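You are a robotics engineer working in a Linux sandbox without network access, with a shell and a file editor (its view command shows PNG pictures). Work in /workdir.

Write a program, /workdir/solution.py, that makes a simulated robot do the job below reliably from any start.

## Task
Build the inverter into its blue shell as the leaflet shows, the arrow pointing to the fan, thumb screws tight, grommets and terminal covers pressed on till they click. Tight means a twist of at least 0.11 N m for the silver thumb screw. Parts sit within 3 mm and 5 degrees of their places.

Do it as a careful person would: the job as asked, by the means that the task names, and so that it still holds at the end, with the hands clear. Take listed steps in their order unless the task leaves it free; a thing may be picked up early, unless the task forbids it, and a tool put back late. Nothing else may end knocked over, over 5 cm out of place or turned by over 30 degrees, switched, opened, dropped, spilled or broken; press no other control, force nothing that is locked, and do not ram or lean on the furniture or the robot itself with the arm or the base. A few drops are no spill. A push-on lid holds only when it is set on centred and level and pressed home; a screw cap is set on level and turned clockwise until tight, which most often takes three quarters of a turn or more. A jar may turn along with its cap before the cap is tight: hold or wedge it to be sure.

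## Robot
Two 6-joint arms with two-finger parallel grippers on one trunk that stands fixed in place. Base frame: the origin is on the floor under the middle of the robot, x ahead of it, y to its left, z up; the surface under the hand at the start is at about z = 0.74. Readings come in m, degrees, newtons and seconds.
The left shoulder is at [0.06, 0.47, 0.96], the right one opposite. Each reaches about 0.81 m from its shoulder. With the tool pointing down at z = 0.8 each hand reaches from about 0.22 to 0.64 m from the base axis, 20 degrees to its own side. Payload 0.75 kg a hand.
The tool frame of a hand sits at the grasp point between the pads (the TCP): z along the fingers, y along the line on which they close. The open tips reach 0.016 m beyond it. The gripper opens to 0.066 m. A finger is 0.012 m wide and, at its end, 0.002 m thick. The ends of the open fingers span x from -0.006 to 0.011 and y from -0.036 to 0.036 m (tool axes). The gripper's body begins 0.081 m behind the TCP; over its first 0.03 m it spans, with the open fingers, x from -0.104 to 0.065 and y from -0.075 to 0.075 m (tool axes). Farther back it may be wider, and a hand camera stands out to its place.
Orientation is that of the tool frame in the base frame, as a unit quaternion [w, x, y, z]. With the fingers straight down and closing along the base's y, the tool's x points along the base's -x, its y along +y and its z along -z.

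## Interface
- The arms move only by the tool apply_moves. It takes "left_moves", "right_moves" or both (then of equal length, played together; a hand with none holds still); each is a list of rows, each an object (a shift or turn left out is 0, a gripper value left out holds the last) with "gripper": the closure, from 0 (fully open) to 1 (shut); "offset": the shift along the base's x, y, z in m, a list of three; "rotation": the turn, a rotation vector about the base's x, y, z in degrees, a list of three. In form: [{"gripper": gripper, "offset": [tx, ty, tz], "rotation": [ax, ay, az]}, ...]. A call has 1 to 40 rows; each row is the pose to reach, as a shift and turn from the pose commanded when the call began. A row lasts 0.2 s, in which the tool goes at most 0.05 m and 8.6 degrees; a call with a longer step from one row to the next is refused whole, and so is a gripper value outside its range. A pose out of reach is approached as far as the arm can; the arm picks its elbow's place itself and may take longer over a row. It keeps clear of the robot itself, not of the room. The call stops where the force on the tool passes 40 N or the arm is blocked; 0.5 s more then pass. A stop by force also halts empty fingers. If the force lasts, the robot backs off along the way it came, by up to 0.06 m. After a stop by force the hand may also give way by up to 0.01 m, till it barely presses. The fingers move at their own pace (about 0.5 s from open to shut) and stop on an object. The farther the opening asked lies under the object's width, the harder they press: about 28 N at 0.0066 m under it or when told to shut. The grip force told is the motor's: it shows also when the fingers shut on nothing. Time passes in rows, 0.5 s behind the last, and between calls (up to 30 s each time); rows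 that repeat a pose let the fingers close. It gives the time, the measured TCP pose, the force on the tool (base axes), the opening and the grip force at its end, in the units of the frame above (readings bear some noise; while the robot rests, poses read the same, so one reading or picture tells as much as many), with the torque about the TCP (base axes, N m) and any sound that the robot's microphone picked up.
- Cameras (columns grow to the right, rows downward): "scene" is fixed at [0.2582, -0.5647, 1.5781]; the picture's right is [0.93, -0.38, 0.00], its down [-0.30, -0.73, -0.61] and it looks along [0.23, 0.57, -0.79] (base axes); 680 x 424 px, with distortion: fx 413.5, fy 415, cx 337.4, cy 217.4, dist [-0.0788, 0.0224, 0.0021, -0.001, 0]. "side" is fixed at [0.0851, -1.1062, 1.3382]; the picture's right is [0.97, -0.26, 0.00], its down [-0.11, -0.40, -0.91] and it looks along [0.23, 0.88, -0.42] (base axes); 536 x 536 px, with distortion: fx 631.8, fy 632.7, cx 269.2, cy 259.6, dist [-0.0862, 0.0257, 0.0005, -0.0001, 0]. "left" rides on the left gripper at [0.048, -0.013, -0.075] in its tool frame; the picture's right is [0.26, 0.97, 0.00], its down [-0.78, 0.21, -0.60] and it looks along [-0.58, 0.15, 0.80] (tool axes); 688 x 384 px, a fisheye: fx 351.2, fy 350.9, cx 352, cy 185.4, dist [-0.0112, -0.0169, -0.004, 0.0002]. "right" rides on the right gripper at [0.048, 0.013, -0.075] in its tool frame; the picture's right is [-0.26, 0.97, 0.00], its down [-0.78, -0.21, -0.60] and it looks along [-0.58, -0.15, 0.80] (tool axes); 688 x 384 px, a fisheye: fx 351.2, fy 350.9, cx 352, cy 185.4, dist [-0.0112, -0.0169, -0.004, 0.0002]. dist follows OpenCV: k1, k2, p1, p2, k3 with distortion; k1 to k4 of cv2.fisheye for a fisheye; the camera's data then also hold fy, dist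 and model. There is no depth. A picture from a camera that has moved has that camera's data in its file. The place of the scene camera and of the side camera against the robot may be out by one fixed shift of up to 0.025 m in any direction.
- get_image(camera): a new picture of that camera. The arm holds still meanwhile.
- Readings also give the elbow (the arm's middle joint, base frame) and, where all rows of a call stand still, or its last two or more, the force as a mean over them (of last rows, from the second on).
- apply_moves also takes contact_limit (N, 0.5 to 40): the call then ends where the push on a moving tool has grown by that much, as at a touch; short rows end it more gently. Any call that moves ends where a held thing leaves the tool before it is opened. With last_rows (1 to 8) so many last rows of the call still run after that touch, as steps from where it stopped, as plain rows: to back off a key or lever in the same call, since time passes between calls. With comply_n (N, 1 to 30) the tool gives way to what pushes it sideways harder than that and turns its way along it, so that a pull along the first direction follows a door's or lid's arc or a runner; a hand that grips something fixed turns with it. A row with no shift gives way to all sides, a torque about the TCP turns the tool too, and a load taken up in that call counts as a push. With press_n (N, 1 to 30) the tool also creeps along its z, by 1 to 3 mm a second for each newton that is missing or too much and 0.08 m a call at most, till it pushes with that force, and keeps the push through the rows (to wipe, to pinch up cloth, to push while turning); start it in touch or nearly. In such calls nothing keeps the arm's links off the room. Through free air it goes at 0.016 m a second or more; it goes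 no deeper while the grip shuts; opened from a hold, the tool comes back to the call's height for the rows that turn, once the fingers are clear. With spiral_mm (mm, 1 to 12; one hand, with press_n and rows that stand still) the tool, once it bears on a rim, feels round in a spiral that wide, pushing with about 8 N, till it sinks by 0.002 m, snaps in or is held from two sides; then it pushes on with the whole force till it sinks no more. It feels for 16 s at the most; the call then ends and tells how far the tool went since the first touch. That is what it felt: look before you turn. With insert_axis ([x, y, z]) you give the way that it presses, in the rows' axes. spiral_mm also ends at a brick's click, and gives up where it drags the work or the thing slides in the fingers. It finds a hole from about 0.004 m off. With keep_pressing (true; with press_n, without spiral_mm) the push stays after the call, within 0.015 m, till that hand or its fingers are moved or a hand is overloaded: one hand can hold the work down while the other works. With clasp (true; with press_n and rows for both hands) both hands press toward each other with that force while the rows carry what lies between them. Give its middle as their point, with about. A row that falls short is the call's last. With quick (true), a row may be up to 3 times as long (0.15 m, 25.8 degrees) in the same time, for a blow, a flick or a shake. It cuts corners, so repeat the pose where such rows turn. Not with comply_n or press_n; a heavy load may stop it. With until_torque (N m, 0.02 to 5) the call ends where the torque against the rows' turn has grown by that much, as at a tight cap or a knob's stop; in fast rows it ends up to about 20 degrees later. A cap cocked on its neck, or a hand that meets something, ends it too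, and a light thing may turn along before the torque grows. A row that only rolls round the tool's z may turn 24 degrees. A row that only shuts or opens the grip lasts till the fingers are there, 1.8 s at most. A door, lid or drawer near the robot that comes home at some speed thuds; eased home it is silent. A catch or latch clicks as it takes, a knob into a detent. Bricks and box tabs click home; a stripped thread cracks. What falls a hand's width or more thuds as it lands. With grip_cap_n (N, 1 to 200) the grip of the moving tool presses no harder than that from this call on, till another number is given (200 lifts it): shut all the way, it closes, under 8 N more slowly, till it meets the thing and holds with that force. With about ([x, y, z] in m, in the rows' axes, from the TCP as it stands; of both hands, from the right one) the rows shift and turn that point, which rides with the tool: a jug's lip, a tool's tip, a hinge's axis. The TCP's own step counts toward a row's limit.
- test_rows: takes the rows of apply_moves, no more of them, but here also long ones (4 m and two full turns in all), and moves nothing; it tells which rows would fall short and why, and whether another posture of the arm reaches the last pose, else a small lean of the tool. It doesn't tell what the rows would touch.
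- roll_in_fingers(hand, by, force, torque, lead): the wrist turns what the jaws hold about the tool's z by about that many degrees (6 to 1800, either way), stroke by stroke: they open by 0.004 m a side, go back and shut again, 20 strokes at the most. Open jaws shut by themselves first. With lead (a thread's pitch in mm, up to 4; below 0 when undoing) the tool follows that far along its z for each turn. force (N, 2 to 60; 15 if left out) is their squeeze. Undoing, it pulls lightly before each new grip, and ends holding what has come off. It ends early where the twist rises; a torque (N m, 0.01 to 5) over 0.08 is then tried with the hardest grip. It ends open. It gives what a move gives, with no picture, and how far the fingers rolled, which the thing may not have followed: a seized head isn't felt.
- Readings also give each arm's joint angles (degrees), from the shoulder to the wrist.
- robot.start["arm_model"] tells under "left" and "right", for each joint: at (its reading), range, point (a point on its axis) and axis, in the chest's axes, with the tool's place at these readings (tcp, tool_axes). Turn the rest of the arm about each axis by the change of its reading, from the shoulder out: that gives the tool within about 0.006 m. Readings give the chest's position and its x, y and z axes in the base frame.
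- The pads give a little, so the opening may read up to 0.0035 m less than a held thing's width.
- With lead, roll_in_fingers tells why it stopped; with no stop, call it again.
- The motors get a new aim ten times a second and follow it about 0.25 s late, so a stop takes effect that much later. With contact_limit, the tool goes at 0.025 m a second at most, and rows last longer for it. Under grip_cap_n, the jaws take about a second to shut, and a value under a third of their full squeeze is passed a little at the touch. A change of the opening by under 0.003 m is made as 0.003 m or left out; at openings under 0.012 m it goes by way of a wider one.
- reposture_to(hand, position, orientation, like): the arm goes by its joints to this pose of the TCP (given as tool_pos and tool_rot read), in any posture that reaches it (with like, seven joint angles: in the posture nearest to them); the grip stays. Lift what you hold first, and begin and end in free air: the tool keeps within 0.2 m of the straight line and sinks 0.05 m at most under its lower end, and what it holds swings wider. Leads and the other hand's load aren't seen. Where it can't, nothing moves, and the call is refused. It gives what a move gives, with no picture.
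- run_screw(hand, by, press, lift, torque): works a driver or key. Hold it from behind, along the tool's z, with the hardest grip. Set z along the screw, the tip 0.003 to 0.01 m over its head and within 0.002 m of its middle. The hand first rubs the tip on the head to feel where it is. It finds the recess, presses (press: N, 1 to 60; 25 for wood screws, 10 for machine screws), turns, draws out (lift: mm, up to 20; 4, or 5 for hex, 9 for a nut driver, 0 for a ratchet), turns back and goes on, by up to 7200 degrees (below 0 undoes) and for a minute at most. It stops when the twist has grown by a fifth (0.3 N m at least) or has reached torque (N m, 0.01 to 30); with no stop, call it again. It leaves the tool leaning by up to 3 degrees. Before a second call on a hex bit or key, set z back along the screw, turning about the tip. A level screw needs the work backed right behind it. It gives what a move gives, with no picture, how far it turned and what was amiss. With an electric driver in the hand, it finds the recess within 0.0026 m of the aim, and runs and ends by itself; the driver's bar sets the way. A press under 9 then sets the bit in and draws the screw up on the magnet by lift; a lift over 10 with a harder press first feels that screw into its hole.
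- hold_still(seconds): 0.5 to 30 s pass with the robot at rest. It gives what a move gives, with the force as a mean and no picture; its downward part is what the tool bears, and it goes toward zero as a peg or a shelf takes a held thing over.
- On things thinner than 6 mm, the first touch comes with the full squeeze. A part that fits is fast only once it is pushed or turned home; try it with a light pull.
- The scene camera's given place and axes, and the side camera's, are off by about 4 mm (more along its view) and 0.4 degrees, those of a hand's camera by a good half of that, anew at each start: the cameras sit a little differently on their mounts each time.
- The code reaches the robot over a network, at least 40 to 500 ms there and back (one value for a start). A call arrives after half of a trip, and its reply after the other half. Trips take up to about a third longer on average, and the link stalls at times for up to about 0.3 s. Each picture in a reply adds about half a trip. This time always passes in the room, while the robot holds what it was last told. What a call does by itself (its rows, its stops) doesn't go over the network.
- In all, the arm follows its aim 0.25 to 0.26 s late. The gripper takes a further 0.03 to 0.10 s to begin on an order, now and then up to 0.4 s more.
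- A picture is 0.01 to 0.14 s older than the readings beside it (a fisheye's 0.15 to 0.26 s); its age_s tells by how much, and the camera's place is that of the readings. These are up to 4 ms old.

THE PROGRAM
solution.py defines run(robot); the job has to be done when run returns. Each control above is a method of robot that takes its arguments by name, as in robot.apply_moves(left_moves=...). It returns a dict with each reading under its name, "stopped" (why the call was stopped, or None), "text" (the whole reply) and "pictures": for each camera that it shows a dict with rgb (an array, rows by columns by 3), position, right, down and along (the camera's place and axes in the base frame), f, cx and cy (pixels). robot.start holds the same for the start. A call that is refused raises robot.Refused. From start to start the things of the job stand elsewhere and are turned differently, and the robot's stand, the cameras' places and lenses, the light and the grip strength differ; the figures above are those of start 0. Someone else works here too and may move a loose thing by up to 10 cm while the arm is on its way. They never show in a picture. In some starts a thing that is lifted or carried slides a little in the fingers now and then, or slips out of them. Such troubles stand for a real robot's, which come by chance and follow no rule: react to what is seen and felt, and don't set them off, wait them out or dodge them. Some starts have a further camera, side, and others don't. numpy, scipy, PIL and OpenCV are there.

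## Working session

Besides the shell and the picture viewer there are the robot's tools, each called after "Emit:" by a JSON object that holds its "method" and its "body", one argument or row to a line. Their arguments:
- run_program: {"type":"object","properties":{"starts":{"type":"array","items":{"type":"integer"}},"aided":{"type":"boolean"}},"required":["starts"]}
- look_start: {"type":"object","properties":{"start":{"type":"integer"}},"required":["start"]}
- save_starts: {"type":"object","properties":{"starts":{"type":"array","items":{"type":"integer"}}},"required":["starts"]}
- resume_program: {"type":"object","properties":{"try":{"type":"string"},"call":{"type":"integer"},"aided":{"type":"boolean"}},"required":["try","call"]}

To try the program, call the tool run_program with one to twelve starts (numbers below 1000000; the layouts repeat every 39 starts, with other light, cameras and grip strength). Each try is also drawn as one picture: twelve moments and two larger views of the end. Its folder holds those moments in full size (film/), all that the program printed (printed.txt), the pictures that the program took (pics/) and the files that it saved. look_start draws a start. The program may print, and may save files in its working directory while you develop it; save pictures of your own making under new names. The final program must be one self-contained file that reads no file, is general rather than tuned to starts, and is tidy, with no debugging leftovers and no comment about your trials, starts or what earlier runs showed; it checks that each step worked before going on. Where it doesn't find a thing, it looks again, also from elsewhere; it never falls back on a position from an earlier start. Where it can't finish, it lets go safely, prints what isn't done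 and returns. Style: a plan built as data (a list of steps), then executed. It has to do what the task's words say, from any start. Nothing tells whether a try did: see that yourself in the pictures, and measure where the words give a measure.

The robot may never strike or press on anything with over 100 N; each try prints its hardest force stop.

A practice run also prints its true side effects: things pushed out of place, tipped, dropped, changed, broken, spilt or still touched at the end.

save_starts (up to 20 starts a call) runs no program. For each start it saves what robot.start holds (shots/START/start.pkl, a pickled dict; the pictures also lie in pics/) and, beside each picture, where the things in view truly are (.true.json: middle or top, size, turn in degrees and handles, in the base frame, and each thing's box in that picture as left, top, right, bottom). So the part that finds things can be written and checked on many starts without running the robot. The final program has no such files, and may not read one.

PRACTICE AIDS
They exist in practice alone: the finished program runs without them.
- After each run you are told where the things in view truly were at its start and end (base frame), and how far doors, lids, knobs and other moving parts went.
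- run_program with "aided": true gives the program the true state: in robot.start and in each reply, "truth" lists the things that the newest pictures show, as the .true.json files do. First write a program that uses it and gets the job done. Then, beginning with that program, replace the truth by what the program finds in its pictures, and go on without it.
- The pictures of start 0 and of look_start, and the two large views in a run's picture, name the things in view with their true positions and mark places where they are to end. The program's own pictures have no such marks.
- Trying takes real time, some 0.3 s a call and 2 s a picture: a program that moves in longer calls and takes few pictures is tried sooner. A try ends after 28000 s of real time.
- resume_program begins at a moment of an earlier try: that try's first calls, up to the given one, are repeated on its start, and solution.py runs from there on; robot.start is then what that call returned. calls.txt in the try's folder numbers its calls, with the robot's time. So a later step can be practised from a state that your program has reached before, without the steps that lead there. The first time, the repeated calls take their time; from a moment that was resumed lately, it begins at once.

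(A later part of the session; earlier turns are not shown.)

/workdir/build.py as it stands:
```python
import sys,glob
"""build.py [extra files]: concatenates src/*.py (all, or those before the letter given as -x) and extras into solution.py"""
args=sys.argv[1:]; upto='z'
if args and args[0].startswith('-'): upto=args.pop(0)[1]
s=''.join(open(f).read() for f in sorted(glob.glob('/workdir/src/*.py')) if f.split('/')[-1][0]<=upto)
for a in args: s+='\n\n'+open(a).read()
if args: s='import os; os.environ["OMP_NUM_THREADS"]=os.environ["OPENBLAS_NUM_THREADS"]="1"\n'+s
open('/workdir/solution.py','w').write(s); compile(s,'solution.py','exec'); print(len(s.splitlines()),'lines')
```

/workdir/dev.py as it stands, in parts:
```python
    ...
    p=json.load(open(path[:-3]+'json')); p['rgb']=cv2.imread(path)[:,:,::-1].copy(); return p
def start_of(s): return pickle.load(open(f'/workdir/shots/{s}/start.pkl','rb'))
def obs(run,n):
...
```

```bash
cd /workdir && cat exp/hook.py; PYTHONPATH=$PYTHONPATH:. python ck.py 048_start133:0300 048_start133:0325 2>&1 | tail -5
```

```text
import pickle,time as _time,traceback,glob,sys
np.set_printoptions(linewidth=200,precision=1,suppress=True)
SIX=np.array([1e3,1e3,1e3,57.3,57.3,57.3])
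NOTE=['']; COUNT=[0]; LOG=open('log.txt','w'); CALLS={'n':0,'t':0,'truth':[]}; KEEP=True; CELL=[None]
def say(*a): print(*a,file=LOG); LOG.flush()
def note(*a): NOTE[0]=' '.join(str(x) for x in a); say(f'== t={CALLS["t"]:.0f} c={CALLS["n"]} cpu={_time.process_time():.0f}',NOTE[0])
def short(t): return {'lower shell':'low','upper shell':'up','circuit board':'board','thermal pad':'pad','fan end':'fan','outlet end':'out','grommet':'gro','thumb screw':'scr','red cover':'red','black cover':'blk'}.get(t.name,t.name)+(str(CELL[0].all(t.kind).index(t)) if t.kind.count>1 else '')
def true_near(t):
    key=t.name.split()[-1] if t.kind in(BOARD,PAD,SCREW,RED_COVER,BLACK_COVER) else t.name.split()[0]
    c=[x for x in CALLS['truth'] if key in x['name']]
    if not c: return ''
    x=min(c,key=lambda x:norm(np.array(x['centre'])-t.middle)); return f"true{(np.array(x['centre'])*1e3).round()} y{x['yaw']} t{x['tilt']}"
def true_off(t):
    key=t.name.split()[-1] if t.kind in(BOARD,PAD,SCREW,RED_COVER,BLACK_COVER) else t.name.split()[0]
    c=[x for x in CALLS['truth'] if key in x['name']]; L=[x for x in CALLS['truth'] if 'lower' in x['name']]
    if not c or not L or t.seat is None: return true_near(t)
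    x=min(c,key=lambda x:norm(np.array(x['centre'])-t.middle)); L=L[0]
    d=apply(turn(Z,-L['yaw']),np.subtract(x['centre'],L['centre']))+LOWER.shape.middle-apply(t.seat,t.shape.middle)
    return f"TRUEOFF{d*1e3} y{(x['yaw']-L['yaw']+45)%90-45:.0f} t{x['tilt']}"
def where(t): return f'{short(t)}{(t.middle*1e3).round()} y{heading(t.pose[:3,0]):.0f} t{angle_between(t.pose[:3,2],Z):.0f}' if not t.lost else short(t)+' lost'
class Spy:
    def __init__(s,robot): s.r=robot; s.start=robot.start; s.Refused=robot.Refused
    def __getattr__(s,name):
        def call(**k):
            try: r=getattr(s.r,name)(**k)
            except s.Refused as e: say('   !! REFUSED',name,e); CALLS['n']+=1; raise
            CALLS['n']+=1; CALLS['t']=r.get('time',CALLS['t'])
            if CALLS['t']>LIMIT: raise SystemError('time limit')
            if name=='get_image': CALLS['truth']=r.get('truth',[])
            extra=[l for l in r['text'].split('\n') if l and not l.startswith(('time','left_','right_','left joints','right joints','chest','stops so far','truth'))]
            if extra and name!='get_image': say('   !!',r.get('time'),' | '.join(extra)[:300])
            return r
        return call
def _overlay(view,items,scale=1.5):
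    im=cv2.resize((255*(view.rgb[:,:,::-1]/255.)**.75).astype(np.uint8),None,fx=scale,fy=scale,interpolation=cv2.INTER_CUBIC)
    for shape,T,col in items:
        Tc=inv(view.T)@T; P=apply(Tc,shape.samples[shape.outline(inv(Tc)[:3,3]),:3]); uv=((view.pixels(P[P[:,2]>.01])+.5)*scale).astype(int)
        uv=uv[(uv>=0).all(1)&(uv<im.shape[1::-1]).all(1)]; im[uv[:,1],uv[:,0]]=col
    return im
def around(owner,name):
    def deco(f):
        old=getattr(owner,name) if owner else globals()[name]
        new=lambda *a,**k: f(old,*a,**k)
        setattr(owner,name,new) if owner else globals().__setitem__(name,new)
    return deco
@around(Cell,'observe')
def _(old,self,arm,*a,**k):
    before={t:t.pose for t in self.things}; tool=arm.tool.pose
    v=old(self,arm,*a,**k); COUNT[0]+=1; v.n=COUNT[0]
    def mv(t): return norm((apply(inv(arm.tool.pose)@t.pose,t.shape.middle)-apply(inv(tool)@before[t],t.shape.middle)))*1e3
    say(f' o{COUNT[0]} {arm.side[0]} '+' '.join(f'{short(t)}:{f.cover:.2f}/{mv(t):.1f}' for t,f in v.fits.items())+' | '+' '.join(f'{short(t)}:{f.cover:.2f}({f.seen})' for t,f in v.missed.items() if f.seen>12))
    pickle.dump(dict(T=v.T,M=arm.camera.T,gap=arm.gap,side=arm.side,things=[(t.name,t.pose) for t in self.things],fits=[self.things.index(t) for t in v.fits],missed=[self.things.index(t) for t in v.missed],note=NOTE[0],time=CALLS['t'],tool=arm.tool.pose,load=arm.load and self.things.index(arm.load),pic=CALLS['pic'],greys=arm.greys,truth=CALLS['truth'],bounds=[([o.corners*1e3 for o in sh.solids],T) for sh,T in self.bounds]),open(f'o{COUNT[0]:03d}.pkl','wb'))
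    return v
@around(Arm,'take')
def _(old,self,picture): CALLS['pic']=dict(picture,rgb=cv2.imencode('.png',picture['rgb'],[16,1])[1]); return old(self,picture)
N=[0]; NUD=open('nudges.txt','w'); STE=open('steers.txt','w')
@around(Arm,'settle')
def _(old,self,goal,spot,*a,**k):
    N[0]=0; r=old(self,goal,spot,*a,**k); say(f' s n={N[0]} left={r:.2f}',-twist(inv(self.tool.pose@spot)@goal)*SIX); return r
@around(Arm,'nudge')
def _(old,self,step):
    q=self.q; old(self,step); N[0]+=1; NUD.write(' '.join(f'{x:.3f}' for x in np.r_[N[0],step,self.q-q,self.bias,self.drag])+'\n'); NUD.flush()
@around(Arm,'steer')
def _(old,self,path,gap=None,free=True):
    q=self.q; b=self.bias.copy(); d=self.drag.copy(); old(self,path,gap,free); late=path[-1]-([q]+list(path))[len(path)//2]
    if free: STE.write(self.side+' '+(short(self.load) if self.load else '-')+' '+' '.join(f'{x:.3f}' for x in np.r_[path[-1],late,self.q-path[-1],b,d])+'\n'); STE.flush()
def _trouble(self,*a):
    Exception.__init__(self,*a); say('   TROUBLE',a,'@',' < '.join(f.name for f in traceback.extract_stack()[-2:-14:-1] if f.name not in('_','<lambda>')))
Trouble.__init__=_trouble
@around(None,'search')
def _(old,views,kind,*a):
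    r=old(views,kind,*a); say('  search',kind.name,' '.join(f'{m.score:.2f}/{m.gain*1e6:.0f}@{m.T[0,3]:.3f},{m.T[1,3]:.3f}' for m in r)); return r
@around(None,'inspect')
def _(old,cell,thing,kind,spot,level):
    note('inspect',thing.name,spot*1e3,level); old(cell,thing,kind,spot,level); say('  ->',where(thing),true_near(thing))
@around(None,'oriented')
def _(old,views,thing,T):
    say('  match',thing.name,round(sys._getframe(2).f_locals['found'].score,2)); return old(views,thing,T)
@around(None,'locate_case')
def _(old,cell):
    c=cell.one(LOWER); w=where(c); old(cell); say('  located',w,'->',where(c),true_near(c))
@around(Cell,'measure_in')
def _(old,self,view,things,*a):
    old(self,view,things,*a)
    if sys._getframe(2).f_code.co_name=='inspect': say('  fit',[round(f.cover,2) for f in view.fits.values()],[round(f.cover,2) for f in view.missed.values()])
@around(None,'close_in')
def _(old,cell,leg):
    a=leg.arm; note('take',where(leg.thing),a.side,'tilt',slant(leg.grasp),'w',leg.grasp.width,'q',a.joints_for(leg.pick@leg.grasp.T)); old(cell,leg)
    say('  shut',f'{a.gap:.1f}',twist(inv(leg.thing.pose@leg.grasp.T@TIPS)@a.tool.pose@TIPS)*SIX,where(leg.thing),true_near(leg.thing))
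@around(None,'lift')
def _(old,cell,leg):
    old(cell,leg); say('  inhand',f'{leg.arm.gap:.1f}',twist(leg.grasp.T@leg.thing.T)*SIX)
@around(Berth,'approach')
def _(old,self):
    note('bring',short(self.thing),'to','seat' if self.site.seat is not None else 'bench' if self.host is self.cell.bench else 'strip',(self.host.pose@self.place)[:3,3]*1e3,'q',self.arm.joints_for(self.goal(0))); old(self)
def _state(b,tag): say(f'  {tag}',b.off*SIX,'F',b.arm.force,f'gap {b.arm.gap:.1f}')
@around(Berth,'aim')
def _(old,self):
    p=self.place; old(self); t=self.thing
    say('  aim',twist(inv(p)@self.place)[:2]*1e3,'inhand',twist(self.arm.leg.grasp.T@t.T)*SIX,where(t),true_near(t))
@around(Berth,'enter')
def _(old,self,h): old(self,h); _state(self,f'entered {h}')
@around(Berth,'sink')
def _(old,self,h): r=old(self,h); _state(self,f'sunk {r}'); return r
@around(None,'press')
def _(old,b,home,point,most,*a):
    arm=b.arm; play=arm.play; row=[]
    def spy(*a,**k):
        try: play(*a,**k)
        finally: row.append(f'{arm.force@b.axis:.0f}/{norm(arm.force):.0f}:{1e3*b.axis@(apply(arm.tool.pose,point)-apply(home,point)):.1f}')
    arm.play=spy
    try: return old(b,home,point,most,*a)
    finally: del arm.play; say('  press',most,' '.join(row),b.clicked)
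@around(None,'poke')
def _(old,b): note('poke',short(b.thing)); old(b)
@around(Berth,'seen')
def _(old,self):
    r=old(self); say('  result',short(self.thing),r,self.off*SIX,true_off(self.thing)); return r
@around(None,'wind')
def _(old,arm,angle,*a):
    q5=arm.q[5]; T0=arm.tool.pose; r=old(arm,angle,*a); say(f'  wind {angle:.0f}',r,f'got {abs(arm.q[5]-q5):.0f} gap {arm.gap:.1f} moved',(arm.tool.pose-T0)[:3,3]*1e3); return r
@around(None,'bears_twist')
def _(old,arm): r=old(arm); say('  bears',r); return r
@around(None,'review')
def _(old,cell,thing):
    if thing.berth: note('review',short(thing)); old(cell,thing)
@around(None,'retilt')
def _(old,cell,leg): note('retilt',slant(leg.opener),'->',slant(leg.grasp)); old(cell,leg)
@around(None,'put_back')
def _(old,cell,arm): note('put back',short(arm.load),twist(arm.leg.grasp.T@arm.load.T)*SIX); old(cell,arm)
@around(None,'take_head')
def _(old,b,angle): r=old(b,angle); say('  head',b.off[:3]*1e3,true_off(b.thing)); return r
@around(Berth,'rub')
def _(old,self,*a): h=self.off[2]*1e3; old(self,*a); _state(self,f'rub {a[0]} from {h:.1f}')
@around(None,'slide')
def _(old,cell,move):
    note('slide to',move.leg.place[:2,3],round(heading(move.leg.place[:3,0])),len(move.sweep)); old(cell,move); say('  slid',where(move.leg.thing),true_near(move.leg.thing))
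@around(None,'seek')
def _(old,cell,thing): note('seek',short(thing)); r=old(cell,thing); say('  sought',where(thing),true_near(thing)); return r
# ---- checkpoints
def _names():
    K=[k for k in globals().values() if isinstance(k,Kind)]; return {k.name:k for k in K},[s for st in PLAN for s in st.seats]
def checkpoint(cell):
    K,seats=_names(); F=cell.belief.frames
    if any(a.load for a in cell.arms): return
    d=dict(P=cell.belief.P,bounds=[([o.corners*1e3 for o in sh.solids],T,sh.spacing*1e3) for sh,T in cell.bounds],count=COUNT[0],skip=MINE,n=CALLS['n'],time=CALLS['t'],
      frames=[(f.T,F.index(f.parent) if f.parent else None) for f in F],
      things=[(t.name,next((i for i,r in enumerate([*t.kind.rests,*t.kind.fallen]) if r is t.rest),None),next((i for i,s in enumerate(seats) if s is t.seat),None),t.watched,t.haunts) for t in cell.things],
      arms=[(a.joints.offset,a.q,a.aim,a.aim_known,a.bias,a.drag,a.greys) for a in cell.arms])
    pickle.dump(d,open(f'ck{CALLS["n"]:04d}.pkl','wb')); say('CHECKPOINT',CALLS['n'],CALLS['t'])
def restore(cell,d):
    K,seats=_names()
    for name,r,s,w,ls in d['things']:
        t=cell.add(K[name]); t.rest=None if r is None else [*t.kind.rests,*t.kind.fallen][r]; t.seat=None if s is None else seats[s]; t.watched=w; t.haunts=ls
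    F=cell.belief.frames
    for f,(T,p) in zip(F,d['frames']): f.T=T; f.parent=None if p is None else F[p]
    for a,x in zip(cell.arms,d['arms']): a.joints.offset,a.joints.q,a.aim,a.aim_known,a.bias,a.drag,a.greys=x
    up=cell.one(UPPER)
    if up.seat is not None: up.T=up.seat@shift(x=twist(inv(up.seat)@up.T)[0]); up.watched=False; cell.one(LOWER).shape=joined([cell.one(LOWER),up])
    cell.belief.P=d['P']; cell.bounds=[(Shape([Solid(o,'any') for o in sh],sp),T) for sh,T,sp in d['bounds']]; COUNT[0]=d['count']; CALLS['n']=d['n']
@around(None,'stand_case')
def _(old,cell,*a): checkpoint(cell); note('plan'); old(cell,*a)
@around(None,'fetch')
def _(old,cell,step): checkpoint(cell); return old(cell,step)
RESUME=[None]
@around(None,'calibrate')
def _(old,cell):
    CELL[0]=cell
    if not RESUME[0]: old(cell)
@around(None,'survey')
def _(old,cell):
    if RESUME[0]: return restore(cell,RESUME[0])
    old(cell); note('surveyed',' '.join(where(t) for t in cell.things))
SKIP=eval(open('/workdir/exp/skip.txt').read())
@around(None,'carry_out')
def _(old,cell,stances,steps):
    name=steps[0].kind.name
    if name in MINE: return
    if name+'/2' in MINE: steps[0].seats=steps[0].seats[1:3]; steps[0].__dict__.pop('fitting',None)
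    TROUBLES[0]=0
    try: old(cell,stances,steps)
    except (Trouble,Enough,cell.robot.Refused) as e: print('FAILED',name,e); say('FAILED',name,e); TROUBLES[0]=-9; clear_away(cell)
    say('STEP',name,f'{CALLS["t"]:.0f}')
class Enough(Exception): pass
TROUBLES=[0]
@around(None,'clear_away')
def _(old,cell):
    TROUBLES[0]+=1
    if TROUBLES[0]>5 and sys._getframe(2).f_code.co_name=='carry_out': raise Enough('enough')
    old(cell)
_print=print
def print(*a,**k):
    if k or not str(a[0]).startswith(('Done','Trying')): _print(*a,**k)
MINE=[]; LIMIT=4600
@around(None,'run')
def _(old,robot):
    if robot.start['time']>0:
        for f in sorted(glob.glob('/workdir/runs/*/ck*.pkl'))[::-1]:
            d=pickle.load(open(f,'rb'))
            if all(np.abs(np.delete(robot.start[s+'_joint angles'],2)-x[1]).max()<.6 for s,x in zip(('left','right'),d['arms'])) and abs(d['time']-robot.start['time'])<3: RESUME[0]=d; say('resumed',f); break
        else: print('no checkpoint',robot.start['time']); return
        robot.start['pictures']=pickle.load(open('/workdir/shots/0/start.pkl','rb'))['pictures']
    else:
        for s,names in SKIP.items():
            if norm(np.subtract(pickle.load(open(f'/workdir/shots/{s}/start.pkl','rb'))['left_tool_pos'],robot.start['left_tool_pos']))<1e-3: MINE.extend(names)
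    if RESUME[0]: MINE.extend(RESUME[0].get('skip',[]))
    try:
        old(Spy(robot)); CALLS['truth']=robot.get_image(camera='scene').get('truth',[])
        for t in CELL[0].things:
            if t.seat is not None: say('FINAL',short(t),true_off(t))
    except Exception: say(traceback.format_exc()); print(traceback.format_exc()[-300:])
    import resource; note('end rss',resource.getrusage(0).ru_maxrss//1024)
@around(None,'find_bore')
def _(old,view,hole,expected):
    r=old(view,hole,expected); e=apply(inv(hole),view.T[:3,3]); say('  bore',r[:2]*1e3,'expected',apply(inv(hole),expected)[:2]*1e3,f'a{angle_between(e,Z):.0f} d{norm(e)*1e3:.0f}'); return r
@around(Berth,'touch_down')
def _(old,self):
    T=self.thing.T; old(self); say('  touch',twist(inv(T)@self.thing.T)[:3]*1e3,where(self.thing),true_near(self.thing))
048_start133:0300 29s [groR>0.57,-0.40 0.3,0.3] groR:0.0,0.0(sh40 el88) linL:0.0,0.0(sh57 el55) cirL30:0.3,0.3(sh50 el68) <dragL 0.39,-0.04/105 0.1,0.2> [padL>0.57,0.40 0.7,1.1] theL-15:0.1,0.5(sh55 el50) fanR20:0.2,0.2(sh31 el104) outR20:0.2,0.2(sh55 el56) uppR:0.0,0.0(sh47 el62) [scrL>0.54,0.41 0.0,0.0] scrL45:0.6,0.6(sh50 el69) [scrR>0.58,-0.40 0.0,0.0] scrR45:0.6,0.6(sh42 el86) [scrR>0.58,-0.40 0.0,0.0] scrR45:0.6,0.6(sh55 el60) [scrL*>0.30,0.16 1.5,0.7] scrL55:1.5,0.9(sh56 el64) redR45:0.6,0.7(sh41 el92) blaR35:0.4,1.1(sh43 el98)
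048_start133:0325 27s [groR>0.57,-0.40 0.3,0.3] groR:0.0,0.0(sh40 el89) linL:0.0,0.0(sh54 el62) cirL15:0.1,0.1(sh53 el59) <dragL 0.39,-0.04/105 0.1,0.2> [padL>0.57,0.40 0.7,1.1] theL-15:0.1,0.5(sh55 el50) fanR20:0.2,0.2(sh31 el104) outR20:0.2,0.2(sh55 el56) uppR:0.0,0.0(sh47 el62) [scrL>0.54,0.41 0.0,0.0] scrL45:0.6,0.6(sh50 el70) [scrR>0.58,-0.40 0.0,0.0] scrR45:0.6,0.6(sh42 el86) [scrR>0.58,-0.40 0.0,0.0] scrR45:0.6,0.6(sh55 el60) [scrL*>0.30,0.16 1.5,0.7] scrL55:1.5,0.9(sh56 el64) redR45:0.6,0.7(sh41 el92) blaR35:0.4,1.1(sh43 el98)
```

```bash
cd /workdir && cat src/m_stance.py; cat dr.sh mk.sh tb.sh ln.sh
```

```text
# ---------------------------------------------------------------- choosing where the case stands

Move = namedtuple("Move", "cost sweep leg")  # sweep: the poses that the case passes through on this leg
UPPER_SEAT = shift(z=0.03)
FIN_GRASPS = [g._replace(T=UPPER_SEAT @ g.T) for x in (0, -45, 45)
              for g in pinches((x, 0, 42), (Y, -Y), 41.6, 8, (0, 22, -22, 42, -42), 14, abs(x) / 150)]
WALL_GRASPS = [g for x, y in ((-27, -44.5), (36, 44.5), (42, 44.5))
               for g in pinches((x, y, 29.6), (Y, -Y), 3, 12, (0, 22, -22, 42, -42), cost=abs(x) / 150)]
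END_GRASPS = [g for x in (0, -62, 62) for y in (-44.5, 44.5) for g in pinches((x, y, 29.6), (Y, -Y), 3, 12, (0, 25, -25, 45, -45), cost=abs(x) / 100)]
NEVER = 50.0  # the cost of what cannot be done


def levelled(T):
    return flat(T[0, 3], T[1, 3], heading(T[:3, 0]))


def free_seats(cell, step):
    return [seat for seat in step.seats if not any(t.seat is seat for t in cell.things)]


def loose(cell, kind):
    return [t for t in cell.all(kind) if t.seat is None]


def built_before(kind):
    """The shapes and poses that make up the case when the turn of a kind of part comes."""
    steps = itertools.takewhile(lambda step: step.kind is not kind, PLAN)
    return [(LOWER.shape, np.eye(4))] + [(step.kind.shape, seat) for step in steps for seat in step.seats]


def finishing(cell, step, poses):
    """What it costs to make a step's part fast in each of many poses."""
    if step.finish is None:
        return np.zeros(len(poses))
    return np.min([reach_costs(cell, [step.finish], poses @ spin) for spin in spins(np.eye(4), 3)], axis=(0, 2, 3))


def tightness(clearance):
    return np.where(clearance < 0.008, np.inf, np.maximum(0, 1 - clearance / 0.025))


def strides(A, B):
    """How much of a move it is from each of many poses on the bench to another."""
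    turned = np.arccos(np.clip((A[..., :2, 0] * B[..., :2, 0]).sum(axis=-1), -1, 1))
    return np.hypot(np.linalg.norm((A - B)[..., :2, 3], axis=-1) / 0.2, turned)


class Slides:
    """The ways of dragging the case, as a graph with a node for each stance and for each grasp that is within reach there."""

    def __init__(self, poses, neighbours, cost, hindrance):
        self.count = count = len(poses)
        usable = (cost < 3.5) & np.isfinite(hindrance)[:, None]
        stance, column = np.nonzero(usable)
        self.stance, self.column = np.r_[np.arange(count), stance], np.r_[np.full(count, -1), column]
        node = count - 1 + np.cumsum(usable).reshape(usable.shape)
        (a, b), source = neighbours, len(self.stance)
        pair, k = np.nonzero(usable[a] & usable[b])
        toll = strides(poses[a], poses[b])[pair] * (1 + 0.6 * cost[a[pair], k] + 0.3 * hindrance[a[pair]])
        edges = [(node[a[pair], k], node[b[pair], k], toll), (stance, node[usable], cost[usable] / 2),
                 (node[usable], stance, 2 + cost[usable] / 2), (np.full(count, source), np.arange(count), np.ones(count))]
        start, end, weight = map(np.concatenate, zip(*edges))
        self.graph = coo_matrix((weight + 1e-6, (start, end)), (source + 1,) * 2).tocsr()

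    def costs(self, prices):
        """The least cost from each stance, given a price for ending at each."""
        self.graph.data[-self.count:] = prices + 1e-6
        far, self.next = dijkstra(self.graph, indices=len(self.stance), return_predecessors=True, limit=prices.min() + 2 * NEVER)
        return far[:self.count]

    def first_leg(self):
        """The arm and grasp, and the stances, of the first leg from the last stance under the latest prices."""
        nodes = [self.next[self.count - 1]]
        while nodes[-1] >= self.count:
            nodes.append(self.next[nodes[-1]])
        return self.column[nodes[0]], self.stance[nodes[:-1]]


class Stances:
    """The poses in which the case has room on the bench, and what the steps of the job cost in each.

    `barred` lists steps with poses of the case in which there turned out to be no way to do them.
    """

    def __init__(self, cell):
        self.cell, self.tables, self.barred = cell, {}, []
        grid = np.arange(0.3, 0.66, 0.01), np.arange(-0.36, 0.37, 0.02), np.arange(0, 360, 15)
        poses = level_poses(*grid)
        clearance = Floor([(t.shape, t.pose) for t in cell.things if not t.kind.grasps and not t.lost] + cell.bounds).clearance(LOWER.shape, poses)
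        free = np.isfinite(tightness(clearance))
        self.grid, self.tight = poses[free], tightness(clearance[free])
        index = np.where(free, np.cumsum(free) - 1, -1).reshape([len(g) for g in grid])
        index = np.pad(index, ((1, 1), (1, 1), (0, 0)), constant_values=-1)
        ways = [way for way in itertools.product((-1, 0, 1), repeat=3) if 0 < np.abs(way).sum() < 3]
        pairs = np.hstack([(index.ravel(), np.roll(index, way, (0, 1, 2)).ravel()) for way in ways])
        self.neighbours = pairs[:, (pairs >= 0).all(axis=0)]
        self.handles = {kind: [g._replace(cost=g.cost + c) for g in grasps if (c := crowding(g, np.eye(4), built_before(kind))) < 2]
                        for kind, grasps in ((BOARD, END_GRASPS), (UPPER, WALL_GRASPS), (BLACK_COVER, FIN_GRASPS))}

    def table(self, key, costs):
        """Costs at all stances and, in a last row, where the case stands now."""
        if key not in self.tables:
            self.tables[key] = costs(self.grid)
        return np.vstack([self.tables[key], costs(self.poses[-1:])])

    def grasping(self, grasps):
        return self.table(id(grasps), lambda poses: reach_costs(self.cell, grasps, poses).reshape(len(poses), -1))

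    def filling(self, step, seat):
        """What filling a seat costs at each stance, for each arm and grasp."""
        def costs(poses):
            cost = np.full((len(poses), 2, len(step.kind.grasps)), np.inf)
            for at, k, snug in step.fitting[id(seat)]:
                stops = [at] + [at @ shift(z=step.entry.heights[0] + step.entry.hover)] * step.entry.level
                reach = np.max([reach_costs(self.cell, [step.kind.grasps[k]], poses @ stop)[..., 0] for stop in stops], axis=0)
                cost[..., k] = np.minimum(cost[..., k], snug + reach)
            return cost + finishing(self.cell, step, poses @ seat)[:, None, None]

        if not step.entry.level:
            return self.table(id(seat), costs)
        holding = self.grasping(FIN_GRASPS).reshape(len(self.poses), 2, -1).min(axis=2)[:, ::-1]
        return self.table(id(seat), costs) + (holding / 2 + thrusting(self.cell, self.poses @ seat))[..., None]

    def move(self, steps, stuck):
        """The move of the case that best serves the steps to come, or None if it had better stay.

        The steps are gone through backwards, to find what the rest of the job costs from each stance, later moves included.
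        """
        cell, case, here = self.cell, self.cell.one(LOWER), len(self.grid)
        self.poses = np.vstack([self.grid, levelled(case.pose)[None]])
        near = np.flatnonzero(strides(self.grid, self.poses[here]) < 0.25)
        neighbours = np.hstack([self.neighbours, (near, np.full(len(near), here))])
        later, hindrance, handles, radius = 0, np.r_[self.tight, 0], None, np.r_[np.full(here, 0.3), 0.12]
        for step in steps[::-1]:
            parts, seats = loose(cell, step.kind), free_seats(cell, step)
            barred = sum((NEVER * (strides(self.poses, T) < radius) for failed, T in self.barred if failed is step), 0 * radius)
            for part in parts:
                if part in stuck:
                    hindrance[:-1] += np.where(under(part.middle[None], self.grid, 0.015)[:, 0], np.inf, 0)
                    barred += NEVER * in_the_way(cell, part.middle[None], self.poses)[:, 0]
                elif part.kind.small:
                    hindrance[:-1] += 1.5 * in_the_way(cell, part.middle[None], self.grid)[:, 0]
                elif part.parent is None:
                    hindrance[:-1] += tightness(Floor([(part.shape, part.pose)]).clearance(LOWER.shape, self.grid))
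            handles = self.handles.get(step.kind, handles)
            slides = Slides(self.poses, neighbours, self.grasping(handles), hindrance)
            lifts = self.grasping(LOWER.grasps).reshape(here + 1, 2, -1).min(axis=2) + (0 if step.light else np.inf)
            held = Relay(cell, parts, resting_sites(cell, parts)).holds(vetted=step is steps[0])
            costs = [np.minimum((self.filling(step, seat) + held).min(axis=(1, 2)), NEVER) for seat in seats]
            onward = {(): later}
            for left in (c for n in range(len(seats)) for c in itertools.combinations(range(len(seats)), n + 1)):
                value = np.min([costs[k] + onward[tuple(j for j in left if j != k)] for k in left], axis=0) + barred * (len(left) == 1)
                prices = value + hindrance
                landed = (prices[:, None] + lifts).min(axis=0)
                lifted = 2 + (lifts + np.minimum(landed, landed[::-1] + 2 + lifts.sum(axis=1).min())).min(axis=1)
                dragged = slides.costs(np.minimum(prices, lifted)) + 1.5 * step.light + step.unsteady * (len(left) == len(step.seats))
                later = onward[left] = np.minimum(value, np.minimum(lifted, dragged))
        if lifted[here] < min(value[here] - 0.3, dragged[here]):
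            move, dragged = self.lift(prices[:-1]), slides.costs(prices) + 1.5
            if move and move.cost < min(value[here], dragged[here] + 2):
                return move
        if dragged[here] > value[here] - 0.3:
            return None
        column, path = slides.first_leg()
        arm, k = divmod(column, len(handles))
        site = Site(self.poses[path[-1]], 0, cell.bench, None, LOWER.rests[0])
        return Move(dragged[here], self.poses[path], Leg(case, cell.arms[arm], handles[k], self.poses[here], site, site.T))

    def lift(self, prices):
        """The best way to carry the case to a stance."""
        cell, case = self.cell, self.cell.one(LOWER)
        best = np.argsort(prices + self.grasping(LOWER.grasps)[:-1].min(axis=1))[:400]
        sites = resting_sites(cell, [case])
        goals = [Site(T, np.inf, cell.bench, FLAT_ENTRY, LOWER.rests[0]) for T in self.grid[best]]
        cost, legs = Relay(cell, [case], sites + goals).way(np.r_[np.full(len(sites), np.inf), prices[best] + 1.2])
        return Move(cost, np.array([leg.place for leg in legs]), legs[0]) if legs else None
#!/bin/bash
# dr.sh starts...
cd /workdir; echo "$@" | tr ' ' '\n' | xargs -P2 -n3 python dry.py > v/a.txt 2>&1
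sed -E 's/ [0-9]\.[0-9],[0-9]\.[0-9]([]>])/\1/g; s/\[scr.>strip\] scr/S/g; s/>0\.[0-9]+,-?0\.[0-9]+//g; s/N=[0-9]+ //; s/there is no way to bring//' v/a.txt | cut -c1-330
#!/bin/bash
# mk.sh starts...
cd /workdir; cp solution.py /tmp/sol_mock.py
echo "$@" | tr ' ' '\n' | xargs -P2 -I{} bash -c 'export MD=/tmp/mock{}; rm -rf $MD; r=$(timeout 600 python mock.py {} ${RATE:-0} 2>&1 | tail -3 | tr "\n" " "); echo "$r $(grep -E "TROUBLE|Error" $MD/log.txt | cut -c12-75 | sort | uniq -c | tr -s " \n" " ")"; rm -f $MD/*.pkl'
#!/bin/bash
# tb.sh RUN : troubles per start
for d in /workdir/runs/$1_start*; do echo "## $(basename $d) $(grep STEP $d/log.txt | awk '{printf "%s:%s ", substr($2,1,3), $NF}')"
grep -nE "TROUBLE|FAILED" $d/log.txt | grep -v "torque grew\|no place to look" | sed -E "s/: the force on the tool.*one/ F/; s/; the commanded pose is now the measured one//; s/ < _run_code.*//" | sed -E "s/ +TROUBLE \(['\"](the |there is )?/ /; s/['\"],\) @ / @/; s/(play|steer|glide|carry_out|run|__enter__|<module>)( < |$)//g; s/ < /</g" | cut -c1-${W:-105} | awk '{k=$0; sub(/^[0-9]+:/,"",k); if(k==p){printf " +%s",substr($0,1,index($0,":")-1)}else{printf "\n%s",$0}; p=k} END{print ""}' | grep .; done
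#!/bin/bash
# ln.sh RUN_startS from to : terse log by line numbers
sed -n "$2,$3p" runs/$1/log.txt | grep -v "${V:-^ o\|^ s \|CHECKP\|plan$\|  match\|  fit\|  search}" | sed -E 's/ +/ /g; s/\[ /[/g; s/\. / /g; s/\.\]/]/g; s/ c=[0-9]+ cpu=[0-9]+//; s/== t=/@/; s/ < (carry_out|run|<module>).*//; s/: the force on the tool.*one//; s/; the commanded pose is now the measured one//; s/\.0 t/ t/g; s/the thumb screw//; s/-0 /0 /g; s/TRUEOFF/TO/' | cut -c1-${W:-170} | grep -v "${X:-^$}"
```

```bash
cd /workdir && export PYTHONPATH=$PYTHONPATH:. && time ./dr.sh 10 17 4 25 29 37 34 18 19 20 22 24
```

```text
25 187 43s worst=2.9 groL groL [groL] groL [sheL/90] [groL] groL linL [scrR] [covR] [sheL/75] cirL30 theL15 (rt20 0.2,0.2,0.0) fanR [endR] outL-10 uppR30:0.3,2.9 scrR45 scrL55:2.8,1.0 <dragL 0.50,0.20/60> [scrL] scrL55:0.4,1.0 [scrL*] scrR45 <dragL 0.49,0.14/90> redR-45 blaR-50
10 159 49s worst=2.7 <dragL 0.57,0.10/180> groL [scrL] [sheL/165] [groR] groL [groR] [sheL/90] groR [scrR] <dragR 0.56,-0.04/15> groR:1.5,0.2 <dragR 0.53,0.08/75> linL cirL30 [covR] <dragL 0.52,-0.06/75> [padL] [padR] theR-15 fanR-20:0.2,1.4 [endR] outL-30 uppR30 scrR55 scrR55:0.6,1.0 <dragR 0.51,0.00/90> scrR55:2.7,1.2 <dragL 0
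29 192 41s worst=34.2 [covR] groL groL [sheL/-135] groL [sheL/-45] groL [sheL/15] linL cirL15 [padL] theL fanR-40:1.0,1.8 [endR] outL-30 [sheR] uppL30:34.2,0.3 scrL55 [scrR] scrR45 [scrL] <dragL 0.51,0.14/90> [scrL] scrL55 [scrR] scrL45 redR-45 blaR45
17 162 40s worst=1.7 <dragL 0.57,0.10/150> groL [groR] groL [groR] [scrL] [groR*] [scrR] [sheL/90] groR <dragR 0.55,-0.08/45> [groL] groR <dragR 0.53,0.08/75> linL cirL30 <dragL 0.52,-0.06/75> [padL] [padR] theR-15 fanR-20:0.2,1.4 [endR] outL-30 uppR30 scrL55:0.5,1.7 [scrR] scrR45 [scrR*] [scrR*] NOWAY NOWAY NOWAY NOWAY NOWAY TR
   0.000,0.000 ax0 [inf inf][inf inf] | 0.000,0.000 ax0 [inf inf][inf inf] | 0.510,0.047 ax0 [0.2 0.6][0.6 1.3] | 0.582,0.028 ax0 [0.6 1.5][1.3 2.9] held [inf inf]
37 216 41s worst=1.6 groL groL [sheL/-90] groL [groL] groL linL [sheL/15] cirL15 [padL] theL fanR40:1.0,1.6 [endR] outL-30 [scrR] [sheR] uppL30 scrR45 scrR45 <dragL 0.49,0.14/90> scrL55:1.1,0.9 [scrL*] scrL55 redR45 blaR45
4 200 44s worst=2.9 groL groL [sheL/90] [groL] groL [groL] groL linL [scrR] [scrR] [covR] [sheL/75] cirL30 theL15 (rt20 0.2,0.2,0.0) fanR [endR] outL-20 uppR30:0.3,2.9 scrL55 scrR55 <dragL 0.46,0.20/90> [scrL] scrL55 [scrR*] scrR55:0.4,1.2 redR45 blaR45
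34 167 40s worst=4.4 groL [sheL/-90] groR [sheL/-15] groL [sheL/45] [groR] groL linL cirL-15 [scrL] <dragL 0.46,0.00/90> theL15 fanR-10 [endR] outL-10 uppR30 scrR55 scrL55 scrR55:0.4,1.1 scrL55:1.9,1.1 redR45 blaR-50:4.4,0.6
20 220 54s worst=1.0 [scrR] [scrL] groR groL groR [sheR/0] [groL] groL linL cirL-15 <dragR 0.41,-0.06/120> theL-30 fanR10 outR20 uppR scrR55 [scrL] scrL45 [scrL] scrL45 [scrL*] [scrL] scrR55 redR35 blaR35
18 228 51s worst=1.0 groR groL [groL] [sheL/0] groL [sheL/45] groR linL cirL-15 <dragL 0.45,-0.04/105> theL-30 fanR20 outR30 uppR15 scrR55 [scrR] scrR45 [scrR] scrR45 [scrR] scrR45 redR35:0.4,1.0 blaR-45
22 220 38s worst=1.0 groL groL [sheL/90] groL groR linL cirL <dragL 0.42,0.00/90> theL15 fanR [endR] outL-20 uppR15 scrR45 scrR55 [scrR] scrR45 [scrR] scrR45 redR-45 blaR-50
19 252 50s worst=1.1 groL groL [groL] groL [groR] groL linL [scrR] [covR] [sheL/90] cirL15 [padL] theL fanR [endR] outL-10 [sheR] uppR30 [scrL] scrL45 [scrL] scrL45 [scrR] scrR45 <dragL 0.39,0.16/105> scrL45:1.1,0.6 redR-45 blaR45
24 250 51s worst=1.3 [covR] groL groL [scrL] [sheL/90] [groL] groL [groL] groL linL cirL theL fanR [endR] outL-20 uppR15 scrR45 scrL45:1.3,0.6 [scrL] scrL45 [scrR] scrR45 redR45 blaR-55
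real	4m37.056s
user	8m52.801s
sys	0m4.193s
```

```bash
cd /workdir && export PYTHONPATH=$PYTHONPATH:. && python build.py exp/hook.py && cat exp/skip.txt && time RATE=0.01 ./mk.sh 3 18
```

```text
3405 lines
{}
FAILED thumb screw enough mock 3: robot 1745 s, real 67 s   2 ('the left hand was stopped by chance',) @ play < steer < go < t 1 ('the right hand was stopped by chance',) @ play < advance < ent 2 ('the right hand was stopped by chance',) @ play < grip < take_h 1 ('the right hand was stopped by chance',) @ play < grip < tighte 2 ('the right hand was stopped by chance',) @ play < nudge < settl 3 ('the right hand was stopped by chance',) @ play < steer < glide 5 ('the right hand was stopped by chance',) @ play < wind < tighte 
mock 18: robot 2061 s, real 81 s   1 ('the left hand was stopped by chance',) @ play < advance < ente 1 ('the left hand was stopped by chance',) @ play < grip < take_he 1 ('the left hand was stopped by chance',) @ play < grip < tighten 1 ('the left hand was stopped by chance',) @ play < relax < slide 1 ('the left hand was stopped by chance',) @ play < take_head < ti 4 ('the left hand was stopped by chance',) @ play < wind < tighten 1 ('the liner is not where it was',) @ sight < close_in < close_in 1 ('the right hand was stopped by chance',) @ play < grip < tighte 1 ('the right hand was stopped by chance',) @ play < nudge < settl 2 ('the right hand was stopped by chance',) @ play < wind < tighte 
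real	1m22.091s
user	2m26.803s
sys	0m1.217s
```

```bash
cd /workdir && export PYTHONPATH=$PYTHONPATH:. && grep -n "miss\|def \|NOWAY" dry.py | head -40; python build.py; sed -i 's/^def start_of/Cell.miss=lambda self,t: None\ndef start_of/' dry.py; grep -n "Cell.miss" dry.py; python dry.py 17 | cut -c1-1500
```

```text
4:def make(s):
19:def snap(cell,txt): PICS.append(draw([(t.shape,t.pose) for t in cell.things]+cell.bounds[1:],txt,280))
20:def eff(leg,T): return float(reach_costs(CELL,[leg.grasp],T[None])[0,CELL.arms.index(leg.arm),0])
21:def shift_part(cell,leg):
25:def slide(cell,move):
28:def pick(cell,leg):
30:def retilt(cell,leg):
32:    def stop(c,l): got.append(l); raise StopIteration
38:def dry(s):
47:                LOG.append('NOWAY'); st.barred.append((step,cell.one(LOWER).pose))
3184 lines
17 163 N=2797 42s worst=1.7 <dragL 0.57,0.10/150 0.8,0.9> groL [groR>0.38,0.03 0.1,0.1] groL [groR>0.38,-0.15 0.4,0.6] [scrL>0.36,0.06 0.1,0.1] [groR*>0.36,-0.05 0.6,0.6] [scrR>0.36,0.02 0.1,0.1] [sheL>0.51,0.00/90 0.6,0.5] groR <dragR 0.55,-0.08/45 0.3,0.3> [groL>0.38,-0.15 0.4,1.0] groR <dragR 0.53,0.08/75 0.9,1.3> linL cirL30 <dragL 0.52,-0.06/75 1.2,2.6> [padL>0.47,0.10 0.8,0.8] [padR>0.57,-0.40 2.1,1.1] theR-15 fanR-20:0.2,1.4 [endR>0.47,0.10 1.6,1.3] outL-30 uppR30 scrL55:0.5,1.7 [scrR>0.51,-0.29 0.1,0.1] scrR45 [scrR*>0.36,-0.05 0.2,0.2] [scrR*>0.36,0.06 0.9,0.6] NOWAY NOWAY NOWAY NOWAY NOWAY TROUBLE there is no way to bring the thumb screw 
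   0.000,0.000 ax0 [inf inf][inf inf] | 0.000,0.000 ax0 [inf inf][inf inf] | 0.510,0.047 ax0 [0.2 0.6][0.6 1.3] | 0.582,0.028 ax0 [0.6 1.5][1.3 2.9] held [inf inf]
```

```bash
cd /workdir && export PYTHONPATH=$PYTHONPATH:. && cat dry.py
```

```text
from lay import *
import copy
rng=np.random.default_rng(0)
def make(s):
    class R: start=start_of(s)
    cell=Cell(R); L,(dx,dy)=layout(s)
    for k,T in L:
        t=cell.add(k); rest=k.rests[0]
        if k is SCREW: T=T@turn(Z,90) if abs(T[2,0])>.5 else T
        if k is GROMMET and s==17 and T[2,3]<.752: T=flat(T[0,3],T[1,3],30)@k.rests[1].T; rest=k.rests[1]
        t.lie(T,rest,1,1)
    cell.bounds=[(Shape([box(*sd,(-1,0),'any') for sd in (((0,(.235+dx)*1e3),(-900,900)),((0,1000),(-900,(dy-.49)*1e3)),((0,1000),((dy+.53)*1e3,900)))],20.),shift(z=TABLE)),(leaflet(),flat(.70+dx,dy,0))]
    while min(Floor(cell.bounds[1:]).clearance(t.shape,t.pose[None])[0] for t in cell.things)<.02: cell.bounds[1]=(cell.bounds[1][0],shift(x=.01)@cell.bounds[1][1])
    f=Floor(cell.scenery()+cell.bounds); r=np.random.default_rng(s)
    P=np.array([flat(.42+dx+.08*a,-.1+dy+.08*b)@RED_COVER.rests[0].T for a,b in r.normal(size=(200,2))]); T=P[np.flatnonzero(f.clearance(RED_COVER.shape,P)>.015)[0]]
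    cell.add(RED_COVER).lie(T,RED_COVER.rests[0],1,1)
    return cell
LOG=[]; PICS=[]
def snap(cell,txt): PICS.append(draw([(t.shape,t.pose) for t in cell.things]+cell.bounds[1:],txt,280))
def eff(leg,T): return float(reach_costs(CELL,[leg.grasp],T[None])[0,CELL.arms.index(leg.arm),0])
def shift_part(cell,leg):
    LOG.append(f"[{leg.thing.name.split()[-1][:3]}{leg.arm.side[0].upper()}{'' if leg.grasp.width else '*'}>{'strip' if leg.site.host is not cell.bench else '%.2f,%.2f'%tuple(leg.place[:2,3])}{'/%.0f'%heading(leg.place[:3,0]) if leg.thing.kind is LOWER else ''} {eff(leg,leg.pick):.1f},{eff(leg,leg.place):.1f}]")
    leg.thing.lie(leg.place,leg.site.rest,1,1)
    if leg.thing.kind is LOWER: snap(cell,'lift')
def slide(cell,move):
    leg=move.leg
    LOG.append(f"<drag{leg.arm.side[0].upper()} {leg.place[0,3]:.2f},{leg.place[1,3]:.2f}/{heading(leg.place[:3,0]):.0f} {eff(leg,leg.pick):.1f},{eff(leg,leg.place):.1f}>"); leg.thing.lie(leg.place,leg.site.rest,1,1); snap(cell,'drag')
def pick(cell,leg):
    if leg.opener: retilt(cell,leg)
def retilt(cell,leg):
    real=dev.pick; got=[]
    def stop(c,l): got.append(l); raise StopIteration
    dev.pick=stop
    try: RT(cell,leg)
    except StopIteration: LOG.append(f'(rt{slant(leg.opener)} {eff(got[0],leg.pick):.1f},{eff(got[0],got[0].place):.1f},{eff(leg,got[0].place):.1f})'); leg=leg
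    finally: dev.pick=real
import dev; RT=dev.retilt; dev.retilt=retilt; dev.shift_part,dev.slide,dev.pick=shift_part,slide,pick
def dry(s):
    global CELL
    t0=time.time(); CELL=cell=make(s); LOG.clear(); PICS.clear(); snap(cell,str(s)); st=Stances(cell); steps=list(PLAN); worst=0
    try:
        while steps:
            step=steps[0]
            stand_case(cell,st,steps)
            try: leg=fetch(cell,step)
            except NoWay:
                LOG.append('NOWAY'); st.barred.append((step,cell.one(LOWER).pose))
                if len(st.barred)>4: raise
                continue
            T=leg.site.host.pose@leg.place
            a,b=eff(leg._replace(grasp=leg.opener or leg.grasp),leg.pick),eff(leg,T); worst=max(worst,a,b)
            LOG.append(f"{step.kind.name[:3] if not step.kind is SCREW else 'scr'}{leg.arm.side[0].upper()}{slant(leg.grasp) or ''}"+(f":{a:.1f},{b:.1f}" if max(a,b)>1 else ''))
            th=leg.thing; th.put(leg.site.host,leg.place,doubt(1,1)); th.rest=None
            th.seat=leg.site.seat
            if not free_seats(cell,step): steps.pop(0)
    except Trouble as e:
        LOG.append('TROUBLE '+str(e)); snap(cell,str(e)); cv2.imwrite(f'v/fail{s}.png',PICS[-1])
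        parts=loose(cell,step.kind); case=cell.one(LOWER); r=Relay(cell,parts,[Site(case.pose@q,np.inf,case,step.entry,None) for q in free_seats(cell,step)],step.slants)
        c0=np.minimum.reduceat(r.cost.min(axis=2),r.first); [r.vet(a,b) for a,b in np.argwhere(np.isfinite(r.cost).any(axis=1))]; c1=np.minimum.reduceat(r.cost.min(axis=2),r.first)
        LOG.append('\n   '+' | '.join(f'{x.T[0,3]:.3f},{x.T[1,3]:.3f} ax{heading(x.T[:3,2]):.0f} {a.round(1)}{b.round(1)}' for x,a,b in zip(r.sites,c0,c1))+f' held {Relay(cell,parts,resting_sites(cell,parts)).holds(True).min(axis=1)}')
    import resource; print(s,resource.getrusage(0).ru_maxrss//1024,f'N={len(st.poses)} {time.time()-t0:.0f}s worst={worst:.1f}',' '.join(LOG),flush=True)
    snap(cell,'end'); P=PICS[:11]+PICS[11:][-1:]; P+=[P[0]*0]*(-len(P)%4); cv2.imwrite(f'v/dry{s}.png',np.vstack([np.hstack(P[i:i+4]) for i in range(0,len(P),4)]))
if __name__=='__main__':
    for s in sys.argv[1:]: dry(int(s))
```

```bash
cd /workdir && export PYTHONPATH=$PYTHONPATH:. && sed -i 's/^rng=np.random.default_rng(0)/rng=np.random.default_rng(0); Cell.miss=lambda self,t: None/' dry.py; python dry.py 17 | cut -c300-1800
```

```text
53,0.08/75 0.9,1.3> linL cirL30 <dragL 0.52,-0.06/75 1.2,2.6> [padL>0.47,0.10 0.8,0.8] [padR>0.57,-0.40 2.1,1.1] theR-15 fanR-20:0.2,1.4 [endR>0.47,0.10 1.6,1.3] outL-30 uppR30 scrL55:0.5,1.7 [scrR>0.51,-0.29 0.1,0.1] scrR45 [scrR*>0.36,-0.05 0.2,0.2] [scrR*>0.36,0.06 0.9,0.6] NOWAY <dragR 0.51,0.00/90 0.6,0.9> scrR55:0.4,1.2 <dragL 0.52,0.10/90 0.9,0.6> [scrL>0.51,0.41 0.1,0.1] scrL45 redR-50 blaR-45
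```

```bash
cd /workdir && python build.py exp/hook.py && cp -r src old/src_053 && df -h /workdir | tail -1
```

```text
3405 lines
/dev/vda        252G   47G   35G  58% /
```

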